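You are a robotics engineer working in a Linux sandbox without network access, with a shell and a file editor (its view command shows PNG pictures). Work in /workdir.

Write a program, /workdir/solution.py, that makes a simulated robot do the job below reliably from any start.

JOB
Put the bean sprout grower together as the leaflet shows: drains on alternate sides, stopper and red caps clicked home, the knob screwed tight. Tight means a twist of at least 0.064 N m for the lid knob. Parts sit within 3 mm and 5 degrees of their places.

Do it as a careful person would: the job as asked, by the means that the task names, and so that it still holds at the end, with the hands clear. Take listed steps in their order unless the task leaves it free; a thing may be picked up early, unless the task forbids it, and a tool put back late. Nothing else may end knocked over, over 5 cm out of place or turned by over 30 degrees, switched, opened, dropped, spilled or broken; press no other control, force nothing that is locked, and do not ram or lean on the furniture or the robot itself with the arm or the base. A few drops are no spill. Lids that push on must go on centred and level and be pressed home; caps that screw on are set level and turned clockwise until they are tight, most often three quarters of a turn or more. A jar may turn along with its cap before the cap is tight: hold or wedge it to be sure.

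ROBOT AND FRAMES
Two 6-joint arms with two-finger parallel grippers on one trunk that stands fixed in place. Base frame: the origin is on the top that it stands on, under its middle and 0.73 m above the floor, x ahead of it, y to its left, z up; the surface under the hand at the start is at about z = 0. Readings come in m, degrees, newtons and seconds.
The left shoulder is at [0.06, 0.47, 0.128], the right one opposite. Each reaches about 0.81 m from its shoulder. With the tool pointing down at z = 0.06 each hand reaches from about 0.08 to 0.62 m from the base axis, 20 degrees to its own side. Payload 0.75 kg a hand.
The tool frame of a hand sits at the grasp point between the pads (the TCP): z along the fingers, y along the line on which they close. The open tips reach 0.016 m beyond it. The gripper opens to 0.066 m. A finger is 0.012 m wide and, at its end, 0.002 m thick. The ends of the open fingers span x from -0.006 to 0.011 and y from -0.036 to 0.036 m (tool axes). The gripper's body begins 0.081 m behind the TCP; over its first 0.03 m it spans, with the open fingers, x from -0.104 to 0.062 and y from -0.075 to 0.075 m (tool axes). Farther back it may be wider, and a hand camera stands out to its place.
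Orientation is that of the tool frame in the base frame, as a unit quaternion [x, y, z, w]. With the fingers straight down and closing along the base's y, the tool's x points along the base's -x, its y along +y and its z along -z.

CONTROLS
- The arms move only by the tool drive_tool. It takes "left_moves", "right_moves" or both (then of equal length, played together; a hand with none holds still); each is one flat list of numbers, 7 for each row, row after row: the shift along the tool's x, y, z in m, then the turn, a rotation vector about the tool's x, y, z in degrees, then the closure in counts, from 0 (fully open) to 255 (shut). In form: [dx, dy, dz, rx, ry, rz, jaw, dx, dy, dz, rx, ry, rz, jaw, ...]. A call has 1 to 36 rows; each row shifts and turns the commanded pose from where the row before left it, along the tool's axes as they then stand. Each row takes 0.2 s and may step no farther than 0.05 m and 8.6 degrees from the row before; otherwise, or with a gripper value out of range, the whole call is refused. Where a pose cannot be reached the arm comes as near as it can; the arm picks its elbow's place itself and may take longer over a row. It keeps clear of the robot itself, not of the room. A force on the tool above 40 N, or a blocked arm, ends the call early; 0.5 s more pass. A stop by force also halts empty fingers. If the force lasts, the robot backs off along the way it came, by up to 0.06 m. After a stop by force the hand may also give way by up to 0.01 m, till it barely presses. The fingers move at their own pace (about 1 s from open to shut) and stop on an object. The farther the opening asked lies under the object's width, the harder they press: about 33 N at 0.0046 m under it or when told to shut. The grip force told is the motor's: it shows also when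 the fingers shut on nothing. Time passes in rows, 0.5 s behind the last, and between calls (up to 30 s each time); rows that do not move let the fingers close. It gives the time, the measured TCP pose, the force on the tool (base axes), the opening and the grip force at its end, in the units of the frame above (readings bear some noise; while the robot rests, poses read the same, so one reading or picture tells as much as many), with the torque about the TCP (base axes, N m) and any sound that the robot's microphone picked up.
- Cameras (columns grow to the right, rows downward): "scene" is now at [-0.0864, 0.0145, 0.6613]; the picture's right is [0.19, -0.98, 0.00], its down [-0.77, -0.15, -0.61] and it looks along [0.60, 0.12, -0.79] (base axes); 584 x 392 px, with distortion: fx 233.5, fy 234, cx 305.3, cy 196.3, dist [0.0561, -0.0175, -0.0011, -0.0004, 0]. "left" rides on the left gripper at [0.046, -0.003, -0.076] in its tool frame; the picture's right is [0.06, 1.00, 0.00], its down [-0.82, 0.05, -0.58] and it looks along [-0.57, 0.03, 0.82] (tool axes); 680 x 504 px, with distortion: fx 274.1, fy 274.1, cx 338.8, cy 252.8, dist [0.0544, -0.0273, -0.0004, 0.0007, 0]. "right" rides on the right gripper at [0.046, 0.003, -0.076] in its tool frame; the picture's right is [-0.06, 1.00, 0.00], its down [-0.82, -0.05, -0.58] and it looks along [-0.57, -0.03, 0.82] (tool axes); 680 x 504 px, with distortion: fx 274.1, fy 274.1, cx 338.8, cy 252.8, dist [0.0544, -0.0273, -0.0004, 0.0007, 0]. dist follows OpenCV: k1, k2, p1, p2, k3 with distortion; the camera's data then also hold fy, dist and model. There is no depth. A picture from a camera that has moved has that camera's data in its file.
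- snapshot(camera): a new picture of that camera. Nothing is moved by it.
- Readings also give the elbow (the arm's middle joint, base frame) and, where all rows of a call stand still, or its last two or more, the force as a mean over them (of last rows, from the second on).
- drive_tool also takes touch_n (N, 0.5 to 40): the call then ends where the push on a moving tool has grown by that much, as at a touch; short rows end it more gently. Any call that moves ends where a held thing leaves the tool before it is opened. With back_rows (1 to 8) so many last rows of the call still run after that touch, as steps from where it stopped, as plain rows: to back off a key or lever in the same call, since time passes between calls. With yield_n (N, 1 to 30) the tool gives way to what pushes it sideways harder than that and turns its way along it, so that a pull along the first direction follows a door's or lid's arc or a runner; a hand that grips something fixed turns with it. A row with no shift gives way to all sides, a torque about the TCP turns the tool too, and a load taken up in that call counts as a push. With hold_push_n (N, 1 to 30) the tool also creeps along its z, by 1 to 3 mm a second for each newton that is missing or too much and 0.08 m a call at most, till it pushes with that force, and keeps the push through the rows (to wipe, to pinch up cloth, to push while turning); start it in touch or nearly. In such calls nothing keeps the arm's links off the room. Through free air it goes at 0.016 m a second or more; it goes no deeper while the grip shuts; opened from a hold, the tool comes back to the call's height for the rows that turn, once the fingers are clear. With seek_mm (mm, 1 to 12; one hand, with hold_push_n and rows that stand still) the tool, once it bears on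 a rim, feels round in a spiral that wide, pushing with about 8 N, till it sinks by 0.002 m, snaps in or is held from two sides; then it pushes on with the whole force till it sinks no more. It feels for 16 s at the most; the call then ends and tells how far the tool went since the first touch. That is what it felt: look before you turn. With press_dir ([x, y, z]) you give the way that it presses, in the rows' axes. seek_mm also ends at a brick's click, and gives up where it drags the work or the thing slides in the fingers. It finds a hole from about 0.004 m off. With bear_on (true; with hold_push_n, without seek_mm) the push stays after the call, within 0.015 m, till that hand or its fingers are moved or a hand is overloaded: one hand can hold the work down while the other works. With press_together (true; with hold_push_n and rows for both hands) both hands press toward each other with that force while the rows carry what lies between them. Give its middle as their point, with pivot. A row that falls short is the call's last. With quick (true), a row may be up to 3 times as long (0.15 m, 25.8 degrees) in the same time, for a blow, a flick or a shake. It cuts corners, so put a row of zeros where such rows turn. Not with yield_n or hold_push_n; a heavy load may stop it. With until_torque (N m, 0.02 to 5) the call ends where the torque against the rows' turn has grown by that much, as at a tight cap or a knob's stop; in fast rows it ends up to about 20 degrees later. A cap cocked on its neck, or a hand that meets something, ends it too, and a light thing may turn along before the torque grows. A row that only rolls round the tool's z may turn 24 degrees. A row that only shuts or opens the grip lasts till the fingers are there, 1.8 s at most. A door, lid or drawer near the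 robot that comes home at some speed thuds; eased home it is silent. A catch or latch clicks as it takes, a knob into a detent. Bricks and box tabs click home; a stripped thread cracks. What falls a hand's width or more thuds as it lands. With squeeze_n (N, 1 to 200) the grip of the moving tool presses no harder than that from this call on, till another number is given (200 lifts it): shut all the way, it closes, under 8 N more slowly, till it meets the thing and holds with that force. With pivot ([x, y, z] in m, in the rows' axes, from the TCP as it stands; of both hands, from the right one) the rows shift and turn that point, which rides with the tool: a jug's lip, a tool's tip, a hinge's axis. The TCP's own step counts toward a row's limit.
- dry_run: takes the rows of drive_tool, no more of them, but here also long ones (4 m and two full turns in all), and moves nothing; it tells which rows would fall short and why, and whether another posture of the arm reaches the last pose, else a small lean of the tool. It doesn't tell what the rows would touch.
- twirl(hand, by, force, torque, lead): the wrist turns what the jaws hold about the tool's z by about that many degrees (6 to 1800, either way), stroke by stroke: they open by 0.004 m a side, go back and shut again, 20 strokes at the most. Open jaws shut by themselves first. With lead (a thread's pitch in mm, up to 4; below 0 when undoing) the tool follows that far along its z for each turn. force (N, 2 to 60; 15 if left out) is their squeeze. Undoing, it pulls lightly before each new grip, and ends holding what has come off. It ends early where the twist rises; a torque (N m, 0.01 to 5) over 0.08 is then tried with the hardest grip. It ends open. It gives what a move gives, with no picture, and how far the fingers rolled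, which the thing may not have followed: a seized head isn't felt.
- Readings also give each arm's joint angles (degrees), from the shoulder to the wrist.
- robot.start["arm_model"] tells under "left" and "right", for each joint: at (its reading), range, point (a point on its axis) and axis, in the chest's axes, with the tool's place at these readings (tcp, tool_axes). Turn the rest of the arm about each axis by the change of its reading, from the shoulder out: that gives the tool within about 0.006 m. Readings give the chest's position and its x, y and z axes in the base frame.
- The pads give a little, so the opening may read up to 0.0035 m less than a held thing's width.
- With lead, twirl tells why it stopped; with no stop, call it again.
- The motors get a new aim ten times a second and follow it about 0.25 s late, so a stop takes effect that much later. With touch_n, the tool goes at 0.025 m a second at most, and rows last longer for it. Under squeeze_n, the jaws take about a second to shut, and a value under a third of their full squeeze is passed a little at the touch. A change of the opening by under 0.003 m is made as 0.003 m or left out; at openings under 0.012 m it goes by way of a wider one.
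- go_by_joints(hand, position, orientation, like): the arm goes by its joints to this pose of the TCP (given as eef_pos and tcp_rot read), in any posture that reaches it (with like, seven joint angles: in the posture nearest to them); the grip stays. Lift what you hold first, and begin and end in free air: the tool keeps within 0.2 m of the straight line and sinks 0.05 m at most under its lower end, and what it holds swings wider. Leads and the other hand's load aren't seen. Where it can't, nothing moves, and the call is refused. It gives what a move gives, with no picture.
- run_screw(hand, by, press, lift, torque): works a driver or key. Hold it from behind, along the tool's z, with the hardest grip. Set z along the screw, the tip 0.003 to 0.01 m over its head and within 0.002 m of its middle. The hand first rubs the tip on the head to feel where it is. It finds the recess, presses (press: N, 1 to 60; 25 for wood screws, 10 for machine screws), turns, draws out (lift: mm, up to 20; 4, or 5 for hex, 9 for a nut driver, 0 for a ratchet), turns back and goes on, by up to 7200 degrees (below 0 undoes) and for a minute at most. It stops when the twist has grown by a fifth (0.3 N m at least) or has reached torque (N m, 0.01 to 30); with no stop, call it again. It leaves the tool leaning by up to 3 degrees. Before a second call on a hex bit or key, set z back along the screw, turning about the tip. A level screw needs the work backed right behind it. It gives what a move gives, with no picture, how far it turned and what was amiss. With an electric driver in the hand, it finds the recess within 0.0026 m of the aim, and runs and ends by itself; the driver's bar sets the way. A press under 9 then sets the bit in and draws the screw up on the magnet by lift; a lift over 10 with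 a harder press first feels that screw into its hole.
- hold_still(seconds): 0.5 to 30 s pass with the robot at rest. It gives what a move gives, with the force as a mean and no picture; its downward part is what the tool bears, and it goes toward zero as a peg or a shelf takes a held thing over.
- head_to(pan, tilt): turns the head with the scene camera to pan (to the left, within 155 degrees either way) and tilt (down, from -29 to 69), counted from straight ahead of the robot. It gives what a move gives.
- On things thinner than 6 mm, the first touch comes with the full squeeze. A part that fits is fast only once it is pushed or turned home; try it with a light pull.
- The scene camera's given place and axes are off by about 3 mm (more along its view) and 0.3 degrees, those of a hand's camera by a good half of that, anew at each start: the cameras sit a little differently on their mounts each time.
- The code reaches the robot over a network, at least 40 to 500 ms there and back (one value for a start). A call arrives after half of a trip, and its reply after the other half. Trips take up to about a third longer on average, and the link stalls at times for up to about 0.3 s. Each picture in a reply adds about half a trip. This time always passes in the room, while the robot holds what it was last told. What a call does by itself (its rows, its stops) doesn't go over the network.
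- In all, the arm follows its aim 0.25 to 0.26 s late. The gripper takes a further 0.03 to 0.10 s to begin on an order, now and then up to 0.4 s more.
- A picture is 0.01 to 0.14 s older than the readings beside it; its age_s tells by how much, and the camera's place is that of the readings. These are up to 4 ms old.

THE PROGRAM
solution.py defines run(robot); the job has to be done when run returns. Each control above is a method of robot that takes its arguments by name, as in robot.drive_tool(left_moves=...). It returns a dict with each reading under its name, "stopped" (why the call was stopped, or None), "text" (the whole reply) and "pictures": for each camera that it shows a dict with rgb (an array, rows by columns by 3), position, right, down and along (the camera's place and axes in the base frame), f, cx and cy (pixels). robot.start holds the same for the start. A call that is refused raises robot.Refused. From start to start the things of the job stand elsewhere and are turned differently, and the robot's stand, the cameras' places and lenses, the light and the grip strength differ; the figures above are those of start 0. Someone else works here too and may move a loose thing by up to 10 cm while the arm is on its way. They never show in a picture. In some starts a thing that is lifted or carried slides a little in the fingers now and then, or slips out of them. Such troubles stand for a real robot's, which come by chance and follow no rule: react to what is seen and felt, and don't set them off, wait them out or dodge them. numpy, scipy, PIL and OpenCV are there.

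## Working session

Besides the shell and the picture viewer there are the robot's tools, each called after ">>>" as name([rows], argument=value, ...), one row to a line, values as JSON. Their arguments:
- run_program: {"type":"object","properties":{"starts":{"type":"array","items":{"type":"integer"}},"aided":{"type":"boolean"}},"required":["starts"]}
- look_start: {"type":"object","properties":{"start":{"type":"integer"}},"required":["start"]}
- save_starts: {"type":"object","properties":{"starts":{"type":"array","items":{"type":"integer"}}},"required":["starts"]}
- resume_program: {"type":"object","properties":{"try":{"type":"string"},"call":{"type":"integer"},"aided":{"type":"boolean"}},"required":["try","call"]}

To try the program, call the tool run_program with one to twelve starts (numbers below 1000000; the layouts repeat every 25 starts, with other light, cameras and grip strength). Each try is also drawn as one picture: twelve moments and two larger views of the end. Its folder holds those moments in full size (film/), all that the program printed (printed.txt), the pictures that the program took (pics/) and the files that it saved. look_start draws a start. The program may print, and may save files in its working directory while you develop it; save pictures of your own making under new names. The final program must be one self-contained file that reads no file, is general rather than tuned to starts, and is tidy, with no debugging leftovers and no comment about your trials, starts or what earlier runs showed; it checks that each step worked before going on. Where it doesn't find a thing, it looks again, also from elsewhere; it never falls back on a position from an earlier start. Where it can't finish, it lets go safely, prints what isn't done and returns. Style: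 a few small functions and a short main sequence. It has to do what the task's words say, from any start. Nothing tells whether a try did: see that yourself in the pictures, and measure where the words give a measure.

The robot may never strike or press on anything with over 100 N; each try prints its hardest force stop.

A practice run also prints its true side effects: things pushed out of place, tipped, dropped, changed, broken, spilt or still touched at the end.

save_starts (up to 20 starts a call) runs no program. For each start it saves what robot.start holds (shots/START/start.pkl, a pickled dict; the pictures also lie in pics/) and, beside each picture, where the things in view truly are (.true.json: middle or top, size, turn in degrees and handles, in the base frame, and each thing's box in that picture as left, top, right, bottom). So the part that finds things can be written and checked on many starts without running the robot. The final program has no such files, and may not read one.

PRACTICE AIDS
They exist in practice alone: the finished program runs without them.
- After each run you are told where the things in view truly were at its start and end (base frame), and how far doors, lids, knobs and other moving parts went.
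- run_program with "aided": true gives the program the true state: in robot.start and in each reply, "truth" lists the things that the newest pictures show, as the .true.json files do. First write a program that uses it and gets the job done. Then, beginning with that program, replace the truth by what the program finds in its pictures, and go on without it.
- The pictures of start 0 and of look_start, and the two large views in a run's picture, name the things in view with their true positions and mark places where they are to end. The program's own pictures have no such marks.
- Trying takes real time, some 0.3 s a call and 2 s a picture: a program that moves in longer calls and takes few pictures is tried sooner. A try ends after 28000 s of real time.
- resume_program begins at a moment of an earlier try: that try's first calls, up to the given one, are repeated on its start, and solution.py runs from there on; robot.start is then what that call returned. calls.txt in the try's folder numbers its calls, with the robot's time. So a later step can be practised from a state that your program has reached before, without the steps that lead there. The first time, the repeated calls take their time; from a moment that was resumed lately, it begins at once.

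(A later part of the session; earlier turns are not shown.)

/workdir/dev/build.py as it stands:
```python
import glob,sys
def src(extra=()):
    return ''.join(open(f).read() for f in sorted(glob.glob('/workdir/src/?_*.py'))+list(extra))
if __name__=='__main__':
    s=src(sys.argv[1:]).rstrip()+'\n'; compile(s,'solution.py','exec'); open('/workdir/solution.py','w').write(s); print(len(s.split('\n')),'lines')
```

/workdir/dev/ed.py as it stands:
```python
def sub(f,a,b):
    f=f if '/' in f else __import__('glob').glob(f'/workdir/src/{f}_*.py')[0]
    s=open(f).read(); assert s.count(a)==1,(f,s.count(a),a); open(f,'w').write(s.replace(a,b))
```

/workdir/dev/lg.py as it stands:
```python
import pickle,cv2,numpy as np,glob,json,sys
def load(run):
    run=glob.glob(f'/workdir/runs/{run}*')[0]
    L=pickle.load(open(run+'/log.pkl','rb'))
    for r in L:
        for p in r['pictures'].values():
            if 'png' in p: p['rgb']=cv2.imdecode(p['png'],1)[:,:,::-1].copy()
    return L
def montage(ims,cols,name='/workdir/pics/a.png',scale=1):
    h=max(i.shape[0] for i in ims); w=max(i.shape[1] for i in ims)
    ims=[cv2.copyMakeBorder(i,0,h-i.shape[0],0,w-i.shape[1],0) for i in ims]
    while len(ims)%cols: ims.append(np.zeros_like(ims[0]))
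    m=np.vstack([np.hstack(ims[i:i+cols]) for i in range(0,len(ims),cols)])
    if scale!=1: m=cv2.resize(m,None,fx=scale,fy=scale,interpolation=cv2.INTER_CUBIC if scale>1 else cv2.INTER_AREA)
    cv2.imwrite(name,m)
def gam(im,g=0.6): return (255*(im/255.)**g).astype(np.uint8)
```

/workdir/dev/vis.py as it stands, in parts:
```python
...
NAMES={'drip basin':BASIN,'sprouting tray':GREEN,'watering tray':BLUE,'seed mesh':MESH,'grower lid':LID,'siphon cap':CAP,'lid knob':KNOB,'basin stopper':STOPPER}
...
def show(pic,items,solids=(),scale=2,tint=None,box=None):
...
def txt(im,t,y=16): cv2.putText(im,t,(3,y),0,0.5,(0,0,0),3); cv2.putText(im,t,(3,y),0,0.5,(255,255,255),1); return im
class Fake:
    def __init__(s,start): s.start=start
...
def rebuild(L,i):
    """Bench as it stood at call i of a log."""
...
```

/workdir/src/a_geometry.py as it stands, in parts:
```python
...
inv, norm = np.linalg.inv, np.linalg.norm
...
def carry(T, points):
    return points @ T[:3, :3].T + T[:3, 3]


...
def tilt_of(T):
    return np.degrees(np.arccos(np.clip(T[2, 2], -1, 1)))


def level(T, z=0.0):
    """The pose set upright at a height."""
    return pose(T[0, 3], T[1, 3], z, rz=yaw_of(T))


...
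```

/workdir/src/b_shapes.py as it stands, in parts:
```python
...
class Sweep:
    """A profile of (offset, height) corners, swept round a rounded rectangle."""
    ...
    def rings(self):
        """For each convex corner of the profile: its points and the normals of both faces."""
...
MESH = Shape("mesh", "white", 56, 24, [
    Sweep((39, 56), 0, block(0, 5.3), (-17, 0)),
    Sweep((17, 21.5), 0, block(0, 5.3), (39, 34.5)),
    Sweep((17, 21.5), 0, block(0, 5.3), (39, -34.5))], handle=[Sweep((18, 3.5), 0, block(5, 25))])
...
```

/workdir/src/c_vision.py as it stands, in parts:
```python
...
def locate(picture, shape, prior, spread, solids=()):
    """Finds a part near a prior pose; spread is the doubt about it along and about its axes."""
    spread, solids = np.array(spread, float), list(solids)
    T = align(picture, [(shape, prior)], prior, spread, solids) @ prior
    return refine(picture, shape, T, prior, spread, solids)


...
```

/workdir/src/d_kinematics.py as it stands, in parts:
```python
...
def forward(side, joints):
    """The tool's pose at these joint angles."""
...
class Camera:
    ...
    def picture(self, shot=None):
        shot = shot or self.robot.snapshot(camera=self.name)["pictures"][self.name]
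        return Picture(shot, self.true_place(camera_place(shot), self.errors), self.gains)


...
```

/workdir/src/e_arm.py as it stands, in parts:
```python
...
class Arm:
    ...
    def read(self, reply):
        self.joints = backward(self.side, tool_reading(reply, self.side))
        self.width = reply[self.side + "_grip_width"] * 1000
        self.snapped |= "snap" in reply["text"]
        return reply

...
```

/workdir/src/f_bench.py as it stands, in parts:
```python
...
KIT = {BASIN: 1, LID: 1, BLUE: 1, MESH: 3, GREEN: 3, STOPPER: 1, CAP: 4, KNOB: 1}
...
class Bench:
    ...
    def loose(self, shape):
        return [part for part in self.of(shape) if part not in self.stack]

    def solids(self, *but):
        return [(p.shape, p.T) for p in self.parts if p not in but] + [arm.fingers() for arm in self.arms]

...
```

>>> resume_program(try="021_start1", call=437, aided=true)

```text
start 1: the program ran to its end; ended at 742 s after 37 calls; force stops 0; side effects: none; picture: runs/022_start1/film.png
truly, at the start (base frame, m): drip basin middle [0.267, -0.052, 0.028], turned -69.0 degrees; sprouting tray middle [0.268, 0.129, 0.022], turned -91.0 degrees; seed mesh middle [0.251, -0.219, 0.012], turned -85.0 degrees; sprouting tray middle [0.191, 0.279, 0.022], turned -100.0 degrees; seed mesh middle [0.204, -0.358, 0.012], turned -94.0 degrees; sprouting tray middle [0.411, 0.124, 0.022], turned -88.0 degrees; seed mesh middle [0.417, -0.23, 0.012], turned -71.0 degrees; watering tray middle [0.389, 0.296, 0.022], turned -93.0 degrees; grower lid middle [0.448, -0.406, 0.018], turned -92.0 degrees; basin stopper middle [0.477, 0.001, 0.017], turned -67.0 degrees; siphon cap middle [0.421, 0.029, 0.012], turned -68.0 degrees; siphon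 cap middle [0.426, -0.016, 0.012], turned -89.0 degrees; siphon cap middle [0.386, -0.077, 0.012], turned -75.0 degrees; siphon cap middle [0.471, -0.096, 0.012], turned -79.0 degrees; lid knob middle [0.474, -0.053, 0.013], turned -93.0 degrees; mung bean tin middle [0.342, 0.46, 0.067], turned -90.0 degrees
truly, at the end (base frame, m): drip basin middle [0.205, -0.022, 0.028], turned -90.0 degrees; sprouting tray middle [0.204, -0.021, 0.071], turned -90.0 degrees; sprouting tray middle [0.204, -0.021, 0.109], turned 89.0 degrees; sprouting tray middle [0.204, -0.021, 0.147], turned -91.0 degrees; watering tray middle [0.204, -0.021, 0.185], turned 88.0 degrees; grower lid middle [0.204, -0.021, 0.219], turned -93.0 degrees; lid knob middle [0.204, -0.021, 0.238], turned -5.0 degrees; mung bean tin middle [0.342, 0.46, 0.067], turned -90.0 degrees
0.1 31.9 18.9 1.2 False  [-90.0, 90.0, -91.0, 10.0]
0.08 32.1 21.0 1.2 False  [-90.0, 90.0, -91.0, 8.0]
0.13 32.1 22.9 1.2 False  [-90.0, 89.0, -91.0, 6.0]
0.12 31.5 25.1 1.1 False  [-90.0, 89.0, -91.0, 4.0]
0.15 32.2 26.7 1.4 False  [-90.0, 89.0, -91.0, 3.0]
0.14 32.0 28.8 1.4 False  [-90.0, 89.0, -91.0, 1.0]
0.17 32.2 30.9 1.3 False  [-90.0, 89.0, -91.0, -1.0]
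0.14 31.5 32.6 1.5 False  [-90.0, 89.0, -91.0, -3.0]
0.16 31.6 34.7 1.4 False  [-90.0, 89.0, -92.0, -4.0]
0.15 32.1 37.0 1.2 False  [-90.0, 89.0, -92.0, -4.0]
0.13 32.0 39.0 1.2 False  [-90.0, 89.0, -92.0, -4.0]
0.08 32.1 41.1 1.1 False  [-90.0, 89.0, -92.0, -4.0]
0.19 31.5 42.5 1.7 False  [-90.0, 89.0, -92.0, -4.0]
0.23 32.1 44.0 2.2 False  [-90.0, 88.0, -92.0, -5.0]
0.32 31.8 45.8 2.4 False  [-90.0, 88.0, -92.0, -5.0]
0.33 32.0 48.0 2.2 False  [-90.0, 88.0, -93.0, -5.0]
end [-90.0, 88.0, -93.0, -5.0]
```

```bash
cd /workdir; cat runs/022_start1/printed.txt | cut -c1-300; cat runs/022_start1/notes.txt | cut -c1-600
```

```text
0.1 31.9 18.9 1.2 False  [-90.0, 90.0, -91.0, 10.0]
0.08 32.1 21.0 1.2 False  [-90.0, 90.0, -91.0, 8.0]
0.13 32.1 22.9 1.2 False  [-90.0, 89.0, -91.0, 6.0]
0.12 31.5 25.1 1.1 False  [-90.0, 89.0, -91.0, 4.0]
0.15 32.2 26.7 1.4 False  [-90.0, 89.0, -91.0, 3.0]
0.14 32.0 28.8 1.4 False  [-90.0, 89.0, -91.0, 1.0]
0.17 32.2 30.9 1.3 False  [-90.0, 89.0, -91.0, -1.0]
0.14 31.5 32.6 1.5 False  [-90.0, 89.0, -91.0, -3.0]
0.16 31.6 34.7 1.4 False  [-90.0, 89.0, -92.0, -4.0]
0.15 32.1 37.0 1.2 False  [-90.0, 89.0, -92.0, -4.0]
0.13 32.0 39.0 1.2 False  [-90.0, 89.0, -92.0, -4.0]
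0.08 32.1 41.1 1.1 False  [-90.0, 89.0, -92.0, -4.0]
0.19 31.5 42.5 1.7 False  [-90.0, 89.0, -92.0, -4.0]
0.23 32.1 44.0 2.2 False  [-90.0, 88.0, -92.0, -5.0]
0.32 31.8 45.8 2.4 False  [-90.0, 88.0, -92.0, -5.0]
0.33 32.0 48.0 2.2 False  [-90.0, 88.0, -93.0, -5.0]
end [-90.0, 88.0, -93.0, -5.0]
```

```bash
cd /workdir
for s in 4 0 12 20 1 2 7 9; do echo "S$s: $(awk '/=====/{printf "|%s ",$2} /push/{f=$NF; gsub(/[\]]/,"",f); printf "%d ",f} /snap/{printf "* "}' runs/018_start$s/notes.txt | sed 's/|green //g;s/|mesh //g;s/|blue //g')"; done; head -40 runs/018_start7/notes.txt | grep -n -A14 spot | cut -c1-260
```

```text
S4: |stopper 1 6 4 7 14 15 20 * 20 |cap 8 10 13 16 17 * 18 |cap 15 * 16 |cap 9 13 17 * 20 |cap 7 11 13 15 * 18 |lid |knob 
S0: |stopper 
S12: |stopper 2 8 16 19 * 22 |cap 7 8 12 14 16 19 * 20 |cap 16 * 17 |cap 2 4 8 11 14 18 * 20 |cap 3 13 15 18 * 19 |lid |knob 
S20: |stopper 6 13 17 18 * 21 |cap 16 * 20 |cap 4 8 10 13 15 * 19 |cap 6 10 12 15 * 19 |cap 9 10 12 15 17 * 19 |lid |knob 
S1: |stopper 4 8 15 21 * 23 |cap 16 * 20 |cap 6 8 12 14 16 18 * 21 |cap 8 14 16 * 20 |cap 7 6 12 14 15 * 18 |lid |knob 
S2: |stopper 8 13 16 16 22 * 24 |cap 14 * 20 |cap 14 17 21 * 22 |cap 7 9 12 14 16 * 16 |cap 5 7 10 12 15 * 18 |lid |knob 
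S7: 
S9: |stopper 4 11 16 20 23 24 25 27 * 32 * 
13:spot [200. -48.   0.   0.   0. -90.]
14-plan 5.098866240922318 left [248.08 -64.98   0.    -0.    -0.   -90.7 ] grip -1.4033418597069752e-14 0.0 place 0.0
15-  travel left 12 cost 0.0
16-  find basin [-1.56  0.7  -0.59  0.18 -0.18 -0.08] share 0.90 count 137 score 0.49
17-  at grip [ 0.3   0.66  0.93 -0.03  0.37 -0.23]
18-  closed 8.9
19-  travel left 3 cost 0.0
20-   # 31 drive_tool stopped in row 3 (left hand): the force on the tool passed its limit at 40 N (the readings are from after the stop); the commanded pose is now the measured one ['stops so far: 1, the hardest at 40 N', 'stopped in row 3 (left hand): the fo
21-Traceback (most recent call last):
22-  File "solution.py", line 1468, in run
23-    try: main(spy)
24-         ~~~~^^^^^
25-  File "solution.py", line 1493, in main
26-    b=robot.bench=Bench(robot); b.survey(); assemble(b)
27-                                            ~~~~~~~~^^^
--
29:    set_down(bench, arm, top, spot)
30-    ~~~~~~~~^^^^^^^^^^^^^^^^^^^^^^^
31-  File "solution.py", line 1233, in set_down
32-    go_over(bench, arm, part, T, GAP + 2)
33-    ~~~~~~~^^^^^^^^^^^^^^^^^^^^^^^^^^^^^^
34-  File "solution.py", line 1220, in go_over
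35-    bench.travel(arm, arm.camera.true_tool(arm.poised(entry, gap)), [part], descent=24)
36-    ~~~~~~~~~~~~^^^^^^^^^^^^^^^^^^^^^^^^^^^^^^^^^^^^^^^^^^^^^^^^^^^^^^^^^^^^^^^^^^^^^^^
37-  File "solution.py", line 935, in travel
38-    return arm.follow(best[1] + arm.line(goal, end, 8) if descent else best[1][:-1])
39-           ~~~~~~~~~~^^^^^^^^^^^^^^^^^^^^^^^^^^^^^^^^^^^^^^^^^^^^^^^^^^^^^^^^^^^^^^^
40-  File "solution.py", line 766, in follow
```

```bash
cd /workdir/dev; cat q6.py; cat > q7.py <<'EOF'
from vis import *
L=load('018_start7')
for r in L[:60]:
    if r['call']=='drive_tool' and r['n']>28:
        s='left' if 'left_moves' in r['kw'] else 'right'
        print(r['n'],s,len(r['kw'][s+'_moves'])//7,np.round(np.array(r[s+'_eef_pos'])*1e3),r[s+'_contact_force'],r[s+'_ft_torque'],r[s+'_grip_width'],np.round(forward(s,r['state']['arms'][s][1])[:3,3]),bool(r['stopped']))
    if r['n']>42: break
EOF
python3 q7.py
```

```text
from vis import *
ims=[]
def add(run,pred,n,shapes,full=False):
    L=load(run); k=[i for i,r in enumerate(L) if r['pictures'] and 'state' in r and pred(i,r)]
    for i in [k[j] for j in n]:
        b=rebuild(L,i+1); c=list(L[i]['pictures'])[0]; arm=getattr(b,c); pic=arm.camera.picture(L[i]['pictures'][c])
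        for a in b.arms: a.joints,_,_,a.width=L[i]['state']['arms'][a.side]
        items=[(p.shape,p.T) for p in b.parts if p.shape in shapes]
        im=show(pic,items,b.solids(),scale=1)
        if not full: im=cv2.resize(im[100:352,170:510],None,fx=2,fy=2,interpolation=cv2.INTER_CUBIC)
        ims.append(txt(im,'%s %d'%(run,i)))
held=lambda name:(lambda i,r:any(h[1] and h[1][0]==name for h in r['state']['hands'].values()))
add('018_start0',held('stopper'),(0,1),(STOPPER,BASIN),True)
add('018_start4',held('knob'),(0,),(KNOB,LID))
add('018_start1',held('knob'),(0,),(KNOB,LID))
montage(ims,2)
L=load('018_start7')
for r in L[26:]:
    if 'left_eef_pos' in r: print(r['n'],r['left_eef_pos'],r['left_contact_force'],r['left_joint angles'],r['state']['arms']['left'][1],len(r['kw']['left_moves'])//7)
29 left 1 [181. -64.  44.] [0.4, 1.5, 2.7] [0.12, 0.1, 0.03] 0.0089 [182. -68.  42.] False
30 left 3 [179. -60.  61.] [-1.0, 3.3, -12.6] [-0.2, 0.45, 0.02] 0.0096 [182. -68.  85.] False
31 left 8 [158. -49.  44.] [-5.1, 13.1, -3.0] [-0.34, -0.22, 0.15] 0.0089 [133. -52.  46.] True
```

```bash
cd /workdir/dev; cat > q7.py <<'EOF'
from vis import *
import pickle
for st in (4,0,12,20,1,2,7,9):
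    L=pickle.load(open(f'/workdir/runs/018_start{st}/log.pkl','rb')); out=[]
    for i,r in enumerate(L[:60]):
        if r['call']=='drive_tool' and any(h[1] and h[1][0]=='basin' for h in r['state']['hands'].values()):
            s='left' if 'left_moves' in r['kw'] else 'right'
            out.append('%s %s F%s w%.1f cmdz %d'%(s[0],np.round(np.array(r[s+'_eef_pos'])*1e3).astype(int),np.round(r[s+'_contact_force']).astype(int),r[s+'_grip_width']*1e3,forward(s,r['state']['arms'][s][1])[2,3]))
    print(st,' | '.join(out[:3]), np.round(L[i-1]['state']['errors']['left'][:6],1) if st==7 else '')
L=load('018_start7'); print(L[29]['left_joint angles'],L[30]['left_joint angles'],L[31]['left_joint angles'],L[30]['state']['arms']['left'][1],L[31]['state']['arms']['left'][1])
EOF
python3 q7.py; ls ../runs/018_start7/film
```

```text
4 l [274  57  56] F[  1  -4 -16] w9.3 cmdz 83 | l [196  37  44] F[ 0 -1 -1] w8.7 cmdz 44 | l [196  36  44] F[-3 13 11] w8.7 cmdz 39 
0 l [329   4  59] F[ -1   3 -12] w9.9 cmdz 85 | l [263 -10  44] F[ 1 -4  6] w8.7 cmdz 47 | l [264 -13  43] F[-6 15  3] w8.7 cmdz 42 
12 l [266  39  56] F[  2  -5 -14] w9.7 cmdz 82 | l [267 -13  43] F[0 2 0] w8.8 cmdz 43 | l [267 -13  42] F[-1  5 10] w8.8 cmdz 33 
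20 r [ 272 -124   70] F[  1   2 -16] w9.6 cmdz 90 | r [192 -86  56] F[ 0 -2  0] w8.8 cmdz 52 | r [193 -84  54] F[ -6 -16  13] w8.8 cmdz 46 
1 r [ 284 -118   66] F[  2   3 -16] w9.7 cmdz 85 | r [203 -90  51] F[ 0 -1  0] w8.7 cmdz 49 | r [203 -90  49] F[-3 -8 16] w8.7 cmdz 40 
2 l [307  29  58] F[  1  -2 -15] w9.4 cmdz 86 | l [266  -8  51] F[ 2 -2 -1] w8.8 cmdz 51 | l [267 -10  48] F[-5 15  5] w8.8 cmdz 45 
7 l [179 -60  61] F[ -1   3 -13] w9.6 cmdz 85 | l [158 -49  44] F[-5 13 -3] w8.9 cmdz 45 [-0.1  0.3 -0.2  1.6 -0.1 -0.3]
9 l [326  21  61] F[  0  -2 -13] w9.6 cmdz 87 | l [257  12  48] F[ 2 -5  6] w8.8 cmdz 52 | l [258  10  48] F[-5 13  6] w8.8 cmdz 47 
[76.7, 44.8, 0.0, 55.9, 1.4, 79.4, -14.1] [76.7, 44.7, 0.0, 52.8, 1.8, 84.7, -14.3] [78.9, 42.4, 0.0, 60.2, 1.2, 80.5, -11.5] [-76.62  42.28  52.39  -1.7   83.55  14.02] [-81.4   38.72  66.56  -1.7   73.94   8.33]
00_0s.png
01_7s.png
02_7s.png
03_14s.png
04_22s.png
05_30s.png
06_45s.png
07_50s.png
08_60s.png
09_69s.png
10_76s.png
11_80s.png
```

View /workdir/runs/018_start7/film.png

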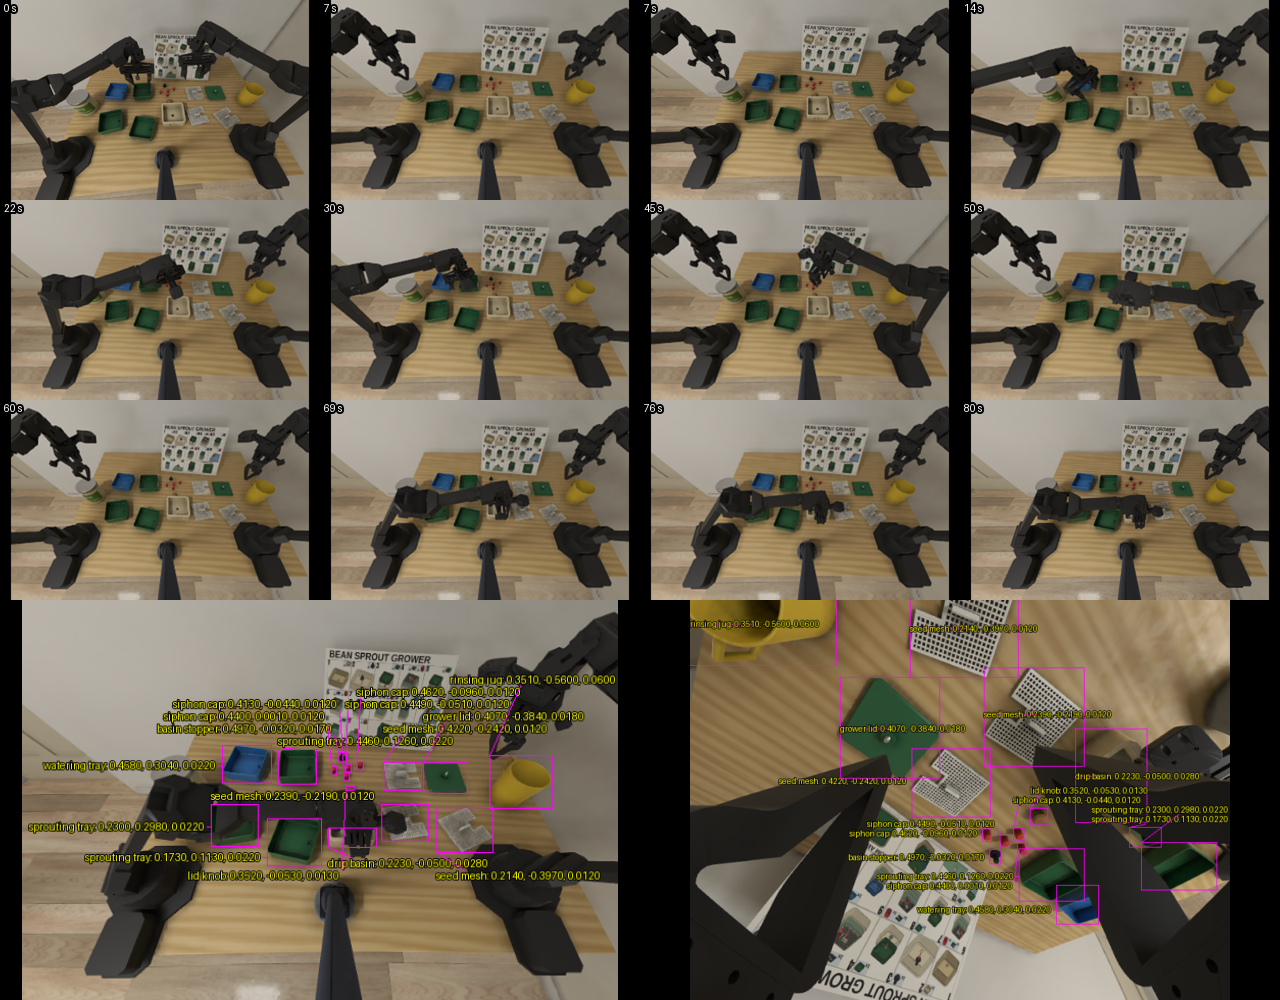

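```bash
cd /workdir; for s in 017_start0 017_start4 017_start12 017_start20 018_start4 018_start0 018_start12 018_start20 018_start1 018_start2 018_start9; do python3 - $s <<'EOF'
import re,sys
L=open(f'/workdir/runs/{sys.argv[1]}/notes.txt').read().split('\n'); cur=None; held=False; out=[]
for l in L:
    if l.startswith('====='): cur=' '.join(l.split()[1:-1]); held=False
    if l.startswith('  closed'): held=True
    m=re.match(r'\s+find (.*) \[(.*)\] share (\S+)',l)
    if m and held and m[1]==cur:
        v=[float(x) for x in m[2].split()]; held=False
        out.append('%s %.0f/%.0f'%(cur[:2],sum(x*x for x in v[:3])**.5,sum(x*x for x in v[3:])**.5))
print(sys.argv[1],'; '.join(out))
EOF
done; grep -h -i "left the\|slip\|thud" runs/01[78]*/notes.txt | cut -c1-200 | head
```

```text
018_start4 st 2/4; gr 3/1; me 1/0; ca 1/1; gr 2/0; me 1/1; ca 1/1; gr 2/0; me 3/0; ca 1/2; bl 3/1; ca 1/1; li 2/0; kn 3/1; kn 1/1; kn 0/1; kn 1/2
018_start0 st 2/4; st 1/3; st 2/3; st 1/3
018_start12 st 1/4; gr 3/1; me 3/1; ca 1/1; gr 4/0; me 4/0; ca 1/1; gr 2/0; me 3/1; ca 1/0; bl 4/1; ca 1/2; li 4/1; kn 1/1; kn 1/1; kn 1/0; kn 0/0
018_start20 st 1/1; gr 4/1; me 4/1; ca 1/1; gr 2/1; me 4/1; ca 2/1; gr 2/1; me 3/1; ca 2/1; bl 4/1; ca 1/1; li 7/1; kn 2/1; kn 1/1; kn 2/1; kn 1/1
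018_start1 st 2/0; gr 2/1; me 3/1; ca 0/1; gr 1/1; me 3/0; ca 0/1; gr 2/1; me 1/4; ca 1/1; bl 4/1; ca 2/1; li 3/1; kn 1/0
018_start2 st 2/0; gr 2/0; me 3/0; ca 1/1; gr 2/0; me 4/1; ca 0/1; gr 0/0; me 3/1; ca 2/1; bl 4/1; ca 2/1; li 3/2; kn 1/0; kn 1/0; kn 1/0; kn 3/1
018_start9 st 1/2Traceback (most recent call last):
  File "<stdin>", line 2, in <module>
FileNotFoundError: [Errno 2] No such file or directory: '/workdir/runs/017_start0/notes.txt'
Traceback (most recent call last):
  File "<stdin>", line 2, in <module>
FileNotFoundError: [Errno 2] No such file or directory: '/workdir/runs/017_start4/notes.txt'
Traceback (most recent call last):
  File "<stdin>", line 2, in <module>
FileNotFoundError: [Errno 2] No such file or directory: '/workdir/runs/017_start12/notes.txt'
Traceback (most recent call last):
  File "<stdin>", line 2, in <module>
FileNotFoundError: [Errno 2] No such file or directory: '/workdir/runs/017_start20/notes.txt'
```

```bash
cd /workdir/dev; python3 - <<'EOF'
s=open('q6.py').read().split("L=load('018_start7')")[0]
open('q6.py','w').write(s)
EOF
python3 q6.py
```

```text
(no output)
```

View /workdir/pics/a.png

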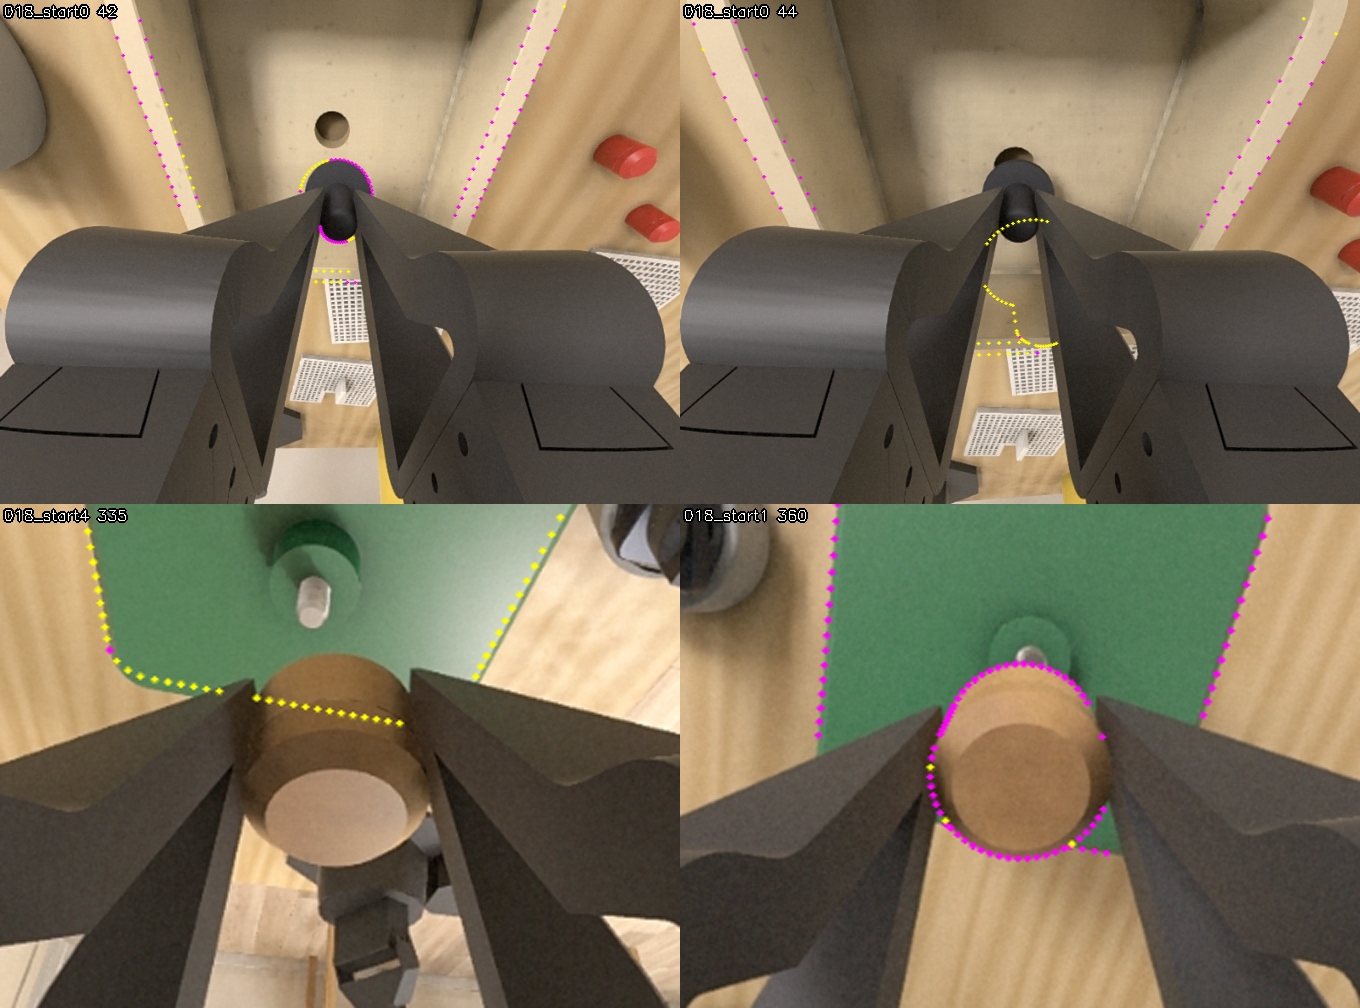

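```bash
cd /workdir/dev; python3 - <<'EOF'
from ed import sub
sub('b','''    def __init__(self, name, colour, half, height, sweeps, handle=(), rim=9):''','''    def __init__(self, name, colour, half, height, sweeps, handle=(), hole=(), rim=9):''')
sub('b','''        self.ring = [column[free] for column in rings]
''','''        rings = [[column[free] for column in rings]] + [ring for sweep in hole for ring in sweep.rings()]
        self.ring = [np.concatenate(column) for column in zip(*rings)]
''')
sub('b','''(-8.7, 12.6), (-10, 12.6)])])''','''(-8.7, 12.6), (-10, 12.6)])],
    hole=[Sweep(9, 9, [(1, 12.6), (0, 12.6), (0, 3)])])''')
EOF
cat > r1.py <<'EOF'
from vis import *
import sys
ims=[]
name=sys.argv[1]
for st in (4,0,12,20,1,2,9):
    L=load(f'018_start{st}')
    for i,r in enumerate(L[:-1]):
        if not r['pictures'] or 'state' not in r: continue
        c=list(r['pictures'])[0]
        if c=='scene' or not r['state']['hands'][c][1] or r['state']['hands'][c][1][0]!=name: continue
        b=rebuild(L,i); arm=getattr(b,c); pic=arm.camera.picture(r['pictures'][c]); by={s.name:s for s in KIT}
        arm.load=by[name],r['state']['hands'][c][1][1]; arm.opening=0
        b.stack=[b.parts[k] for k in r['state']['stack']]
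        for p,z in zip(b.parts,r['state']['zs']): p.z=z[0]
        base=[p for p in b.stack if not p.shape.round and p.shape is not MESH][-1]
        part=min(b.loose(by[name]),key=lambda p:norm((p.T-arm.carried)[:3,3])); part.T=arm.carried
        f=locate(pic,part.shape,arm.carried,(2,2,1,2,2,.01),b.solids(part)); part.T=f.T
        g=locate(pic,base.shape,level(base.T,base.z),(4,4,2,.7,.7,2),b.solids(base))
        tt=lambda s,T:min((np.array(t['centre'])*1e3 for t in r['truth'] if NAMES.get(t['name']) is s),key=lambda c:norm(c-carry(T,np.array([0,0,s.height/2]))),default=np.full(3,np.nan))
        mid=lambda s,T:carry(T,np.array([0,0,s.height/2]))
        e=(mid(part.shape,f.T)-mid(base.shape,g.T))-(tt(part.shape,f.T)-tt(base.shape,g.T))
        print(st,i,'gap %3.0f'%(f.T[2,3]-base.z),'err',e.round(1),'part %.2f %d tilt %.1f'%(f.share,f.count,tilt_of(f.T)),'base %.2f %d'%(g.share,g.count),np.sqrt(np.diag(g.cov))[:3].round(1))
        ims.append(txt(cv2.resize(show(pic,[(part.shape,f.T),(base.shape,g.T)],b.solids(),scale=2)[160:600,460:900],None,fx=.75,fy=.75),f'{st} {i}'))
montage(ims[:int(sys.argv[2])],4)
EOF
python3 r1.py stopper 12
```

```text
4 41 gap  58 err [ 0.4 -1.6  1.2] part 0.71 36 tilt 7.6 base 0.99 137 [0.1 0.1 0.1]
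4 43 gap  18 err [ 0.7 -0.9  1. ] part 0.83 45 tilt 3.2 base 0.72 76 [0.1 0.1 0.1]
0 42 gap  58 err [ 0.4  1.4 -1.1] part 0.69 35 tilt 4.7 base 0.57 69 [0.1 0.1 0.1]
0 44 gap  19 err [-0.1  4.3 -0.1] part 0.94 49 tilt 3.7 base 0.70 43 [0.4 0.1 0.1]
0 49 gap  18 err [0.3 5.1 0.1] part 0.96 50 tilt 3.5 base 0.78 47 [0.2 0.1 0.1]
0 54 gap  17 err [0.  9.3 0.2] part 0.98 51 tilt 3.1 base 0.86 50 [0.3 0.1 0.1]
0 61 gap  18 err [-0.  10.9  0.3] part 1.00 52 tilt 3.7 base 0.81 47 [0.3 0.1 0.1]
0 70 gap  20 err [-0.3  9.2  0.4] part 1.00 53 tilt 4.0 base 0.64 50 [0.2 0.1 0.1]
0 88 gap  58 err [-0.1  7.3  0.2] part 0.71 34 tilt 3.5 base 0.57 69 [0.2 0.1 0.1]
0 90 gap  20 err [0.2 9.4 0.2] part 1.00 52 tilt 3.4 base 0.81 61 [0.1 0.1 0.1]
0 97 gap  18 err [ 0.2  8.4 -0.2] part 1.00 51 tilt 2.5 base 0.80 55 [0.1 0.1 0.1]
0 101 gap  19 err [0.6 8.8 0.5] part 1.00 54 tilt 2.8 base 0.83 58 [0.1 0.1 0.1]
0 106 gap  20 err [0.3 4.  0.3] part 1.00 53 tilt 3.3 base 0.61 50 [0.2 0.1 0.1]
0 113 gap  21 err [0.5 8.8 0.7] part 0.98 51 tilt 3.2 base 0.79 49 [0.3 0.1 0.1]
0 135 gap  53 err [-0.5 10.3 -0.4] part 0.69 33 tilt 3.8 base 0.51 61 [0.1 0.1 0.1]
0 137 gap  19 err [ 0.6 13.2  0.3] part 1.00 52 tilt 3.5 base 0.73 43 [0.3 0.1 0.1]
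0 144 gap  20 err [-0.2 12.7  0.1] part 1.00 52 tilt 2.9 base 0.78 56 [0.1 0.1 0.1]
0 148 gap  20 err [-0.3 13.3  0.7] part 1.00 52 tilt 3.1 base 0.85 56 [0.1 0.1 0.1]
0 154 gap  20 err [-0.4  9.1  0.4] part 1.00 52 tilt 3.1 base 0.67 54 [0.2 0.1 0.1]
0 163 gap  19 err [ 0.1 13.7  0.2] part 1.00 53 tilt 3.1 base 0.73 44 [0.3 0.1 0.1]
0 181 gap  55 err [-0.1 13.9  0.4] part 0.74 34 tilt 3.4 base 0.52 62 [0.2 0.1 0.1]
0 183 gap  16 err [-0.5 15.5 -0.6] part 0.72 34 tilt 0.9 base 0.77 47 [0.3 0.1 0.1]
0 188 gap  17 err [ 0.3 16.  -0.2] part 0.79 37 tilt 1.7 base 0.76 45 [0.3 0.1 0.1]
0 194 gap  18 err [ 0.1  9.3 -0.1] part 0.79 37 tilt 2.0 base 0.65 53 [0.2 0.1 0.1]
0 200 gap  22 err [-0.2 12.3  0.9] part 1.00 50 tilt 2.2 base 0.74 46 [0.3 0.1 0.1]
0 206 gap  19 err [-0.3  9.1 -0. ] part 0.98 50 tilt 2.6 base 0.67 55 [0.2 0.1 0.1]
12 47 gap  58 err [-1.3 -1.9  0.7] part 0.76 34 tilt 4.0 base 0.90 120 [0.1 0.1 0.1]
12 49 gap  21 err [-1.3 -0.4  0.5] part 0.76 35 tilt 0.7 base 0.86 81 [0.  0.1 0.1]
20 45 gap  57 err [-0.4 -0.2  0.4] part 0.72 36 tilt 5.3 base 0.93 106 [0.1 0.1 0.1]
20 47 gap  21 err [-0.6 -0.3  0.3] part 0.86 43 tilt 1.2 base 0.72 61 [0.1 0.1 0.1]
20 53 gap  21 err [-0.8  0.1  0.3] part 0.90 44 tilt 0.8 base 0.76 66 [0.1 0.1 0.1]
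1 44 gap  58 err [-0.8 -0.8 -0.8] part 0.71 22 tilt 5.2 base 0.81 94 [0.1 0.1 0.1]
1 46 gap  21 err [-0.2 -0.6  0.2] part 0.90 28 tilt 1.1 base 0.76 64 [0.1 0.1 0.1]
2 41 gap  58 err [-0.8  1.1 -0.2] part 0.53 26 tilt 4.5 base 0.57 69 [0.1 0.1 0.1]
2 43 gap  23 err [-0.2  3.1 -2. ] part 0.96 48 tilt 4.3 base 0.75 53 [0.1 0.1 0.1]
9 45 gap  58 err [ 0.9 -0.2  0.5] part 0.68 32 tilt 6.1 base 0.93 114 [0.1 0.1 0.1]
9 47 gap  18 err [-1.4  0.3 -1.3] part 1.00 49 tilt 0.3 base 0.69 57 [0.1 0.1 0.1]
```

```bash
cd /workdir/dev; sed -i "s/ims.append(txt(cv2.resize(show(pic,\[(part.shape,f.T),(base.shape,g.T)\],b.solids(),scale=2)\[160:600,460:900\],None,fx=.75,fy=.75),f'{st} {i}'))/ims.append(txt(show(pic,[(part.shape,f.T),(base.shape,g.T)],b.solids(),scale=3)[300:1000,800:1240],f'{st} {i}'))/; s/^        b=rebuild/        if st==0 and i>44 and name=='stopper': continue\n        b=rebuild/; s/montage(ims\[:int(sys.argv\[2\])\],4)/montage([ims[k] for k in eval(sys.argv[2])],4,scale=.8)/" r1.py; python3 r1.py stopper 0,1,2,3 >/dev/null
```

```text
(no output)
```

View /workdir/pics/a.png

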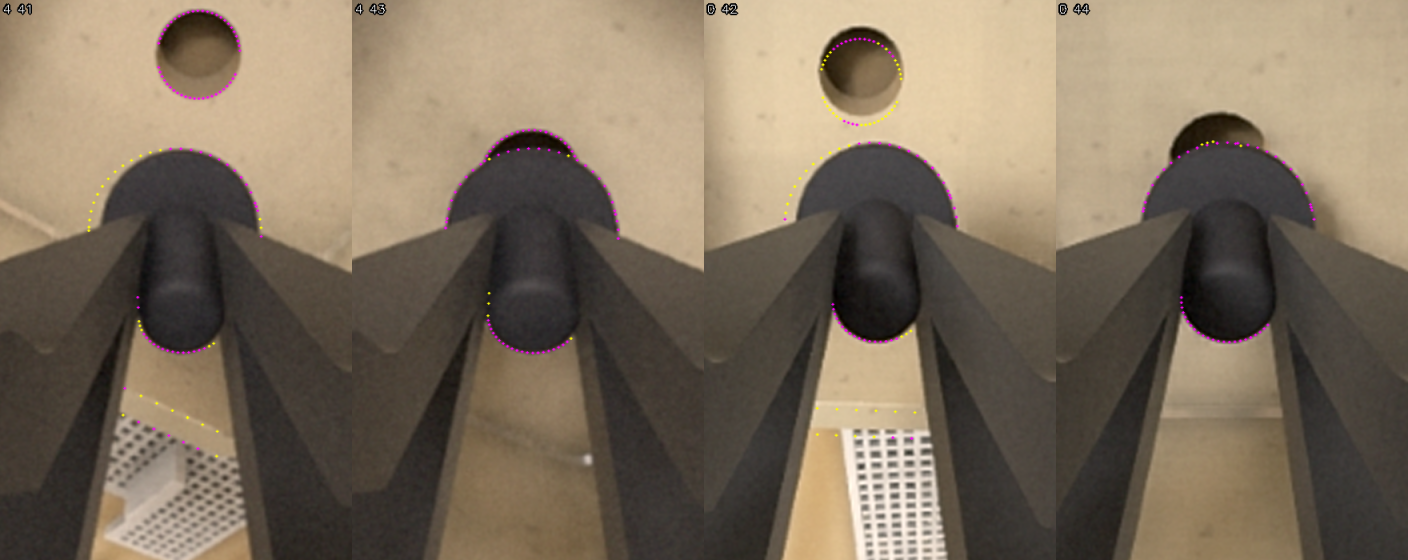

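```bash
cd /workdir; for s in 4 12 20 1 2; do awk '/=====/{cur=$2; n=0} /closed/{n=1} /find (green|blue|lid|basin)/{if(n>0&&(cur=="cap"||cur=="knob")){n++; if(n==3){l=$0; sub(/.*\[/,"",l); split(l,a," "); printf "(%.1f %.1f %.1f) ",a[1],a[2],a[3]}}}' runs/018_start$s/notes.txt; echo; done; cd dev; python3 - <<'EOF'
from ed import sub
sub('b','''        rings = [[column[free] for column in rings]] + [ring for sweep in hole for ring in sweep.rings()]
''','''        holes = [(*ring, outer + 1) for sweep in hole for *ring, outer in sweep.rings()]
        rings = [[column[free] for column in rings]] + holes
''')
EOF
sed -i 's/(2,2,1,2,2,.01)/(2,2,3,2,2,.01)/' r1.py; python3 r1.py stopper 0,1,2,3;  python3 r1.py knob 0,1,2,3,4,5,6,7
```

```text
(0.0 0.1 -2.6) (-0.3 0.3 0.0) (-0.2 0.0 0.4) (0.5 -0.2 -1.9) 
(0.2 0.4 -0.3) (-0.8 0.2 0.3) (0.1 -0.2 0.6) (-0.1 -0.5 -0.7) 
(-0.2 0.1 2.0) (-0.6 0.4 1.8) (-0.0 -0.5 1.8) (-0.3 0.7 1.8) 
(0.7 0.1 0.6) (-1.0 0.1 0.5) (0.9 -0.1 0.7) (-0.0 0.1 0.2) (0.8 -0.1 0.2) 
(0.1 -0.3 0.2) (-0.0 0.1 -0.4) (-0.0 -0.1 1.1) (0.0 0.3 1.4) 
4 41 gap  58 err [ 0.5 -1.9  0.6] part 0.75 39 tilt 7.1 base 0.99 137 [0.1 0.1 0.1]
4 43 gap  18 err [ 0.6 -0.8  1.2] part 0.83 45 tilt 3.2 base 0.72 76 [0.1 0.1 0.1]
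0 42 gap  57 err [ 0.5 -1.1 -1.6] part 0.71 35 tilt 4.2 base 0.99 120 [0.1 0.1 0.1]
0 44 gap  20 err [-0.  -0.6 -0. ] part 0.94 49 tilt 3.7 base 0.84 70 [0.1 0.1 0.1]
12 47 gap  58 err [-1.3 -1.8  0.8] part 0.76 34 tilt 4.2 base 0.90 121 [0.1 0.1 0.1]
12 49 gap  22 err [-1.5 -0.   0.9] part 0.74 35 tilt 3.0 base 0.86 81 [0.  0.1 0.1]
20 45 gap  56 err [-0.9 -0.4 -0.8] part 0.76 37 tilt 5.8 base 0.93 106 [0.1 0.1 0.1]
20 47 gap  21 err [-0.6 -0.3  0.4] part 0.86 43 tilt 1.2 base 0.72 61 [0.1 0.1 0.1]
20 53 gap  21 err [-0.8  0.1  0.5] part 0.90 44 tilt 0.8 base 0.76 66 [0.1 0.1 0.1]
1 44 gap  58 err [-0.7 -0.9 -0.5] part 0.82 23 tilt 4.7 base 0.83 95 [0.1 0.1 0.1]
1 46 gap  21 err [-0.1 -0.6  0.6] part 1.00 28 tilt 0.9 base 0.76 64 [0.1 0.1 0.1]
2 41 gap  58 err [-1.  -0.8 -0.3] part 0.64 30 tilt 3.9 base 0.97 116 [0.1 0.1 0.1]
2 43 gap  24 err [-0.2 -2.1 -1.4] part 0.92 46 tilt 4.6 base 0.85 73 [0.1 0.1 0.1]
9 45 gap  57 err [ 0.9 -0.4  0.1] part 0.67 30 tilt 6.2 base 0.93 114 [0.1 0.1 0.1]
9 47 gap  19 err [-1.4  0.3 -1.3] part 1.00 49 tilt 0.3 base 0.69 57 [0.1 0.1 0.1]
4 335 gap  83 err [-0.   2.4 -0.9] part 0.30 16 tilt 6.6 base 0.98 53 [0.1 0.1 0.3]
4 349 gap  81 err [-0.5  0.8 -0.8] part 0.39 23 tilt 4.9 base 0.94 50 [0.3 0.1 0.3]
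4 363 gap  80 err [-0.5  1.2 -0.8] part 0.35 23 tilt 5.0 base 0.96 49 [0.2 0.1 0.3]
4 377 gap  82 err [-0.7  1.  -0.3] part 0.46 26 tilt 5.0 base 0.98 48 [0.2 0.1 0.3]
12 393 gap  83 err [ 0.4 -0.1  0.6] part 0.29 15 tilt 5.8 base 0.94 67 [0.1 0.1 0.4]
12 409 gap  83 err [0.5 0.2 0.1] part 0.06 3 tilt 6.1 base 0.96 68 [0.1 0.1 0.4]
12 425 gap  88 err [0.4 0.2 0.4] part 0.12 6 tilt 6.8 base 0.89 63 [0.1 0.1 0.4]
12 442 gap  83 err [0.3 0.4 0.2] part 0.16 8 tilt 6.7 base 0.97 70 [0.1 0.1 0.4]
20 375 gap  84 err [0.8 0.4 0.6] part 0.02 1 tilt 5.4 base 0.99 76 [0.1 0.1 0.4]
20 391 gap  84 err [ 0.6 -0.   0. ] part 0.35 22 tilt 5.7 base 0.97 68 [0.1 0.1 0.4]
20 407 gap  83 err [ 0.1 -0.2 -0.3] part 0.27 17 tilt 5.8 base 0.97 68 [0.1 0.1 0.4]
20 424 gap  84 err [ 0.2 -0.3 -0.1] part 0.35 22 tilt 5.7 base 0.97 67 [0.1 0.1 0.4]
1 360 gap  83 err [ 0.2 -0.1  0.4] part 0.46 26 tilt 5.7 base 1.00 68 [0.1 0.1 0.4]
1 362 gap  45 err [-0.2  0.5  0.5] part 0.21 13 tilt 1.0 base 1.00 71 [0.1 0.1 0.2]
2 365 gap  85 err [-0.3 -0.5 -0.4] part 0.29 20 tilt 5.8 base 0.81 58 [0.1 0.1 0.4]
2 381 gap  85 err [-0.4 -0.7  0.1] part 0.47 32 tilt 5.6 base 0.88 61 [0.1 0.1 0.4]
2 400 gap  86 err [-0.2  0.   0.3] part 0.24 16 tilt 5.9 base 0.79 56 [0.1 0.1 0.4]
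2 417 gap  87 err [ 0.3 -0.9 -0.2] part 0.34 22 tilt 5.9 base 0.86 56 [0.1 0.1 0.4]
```

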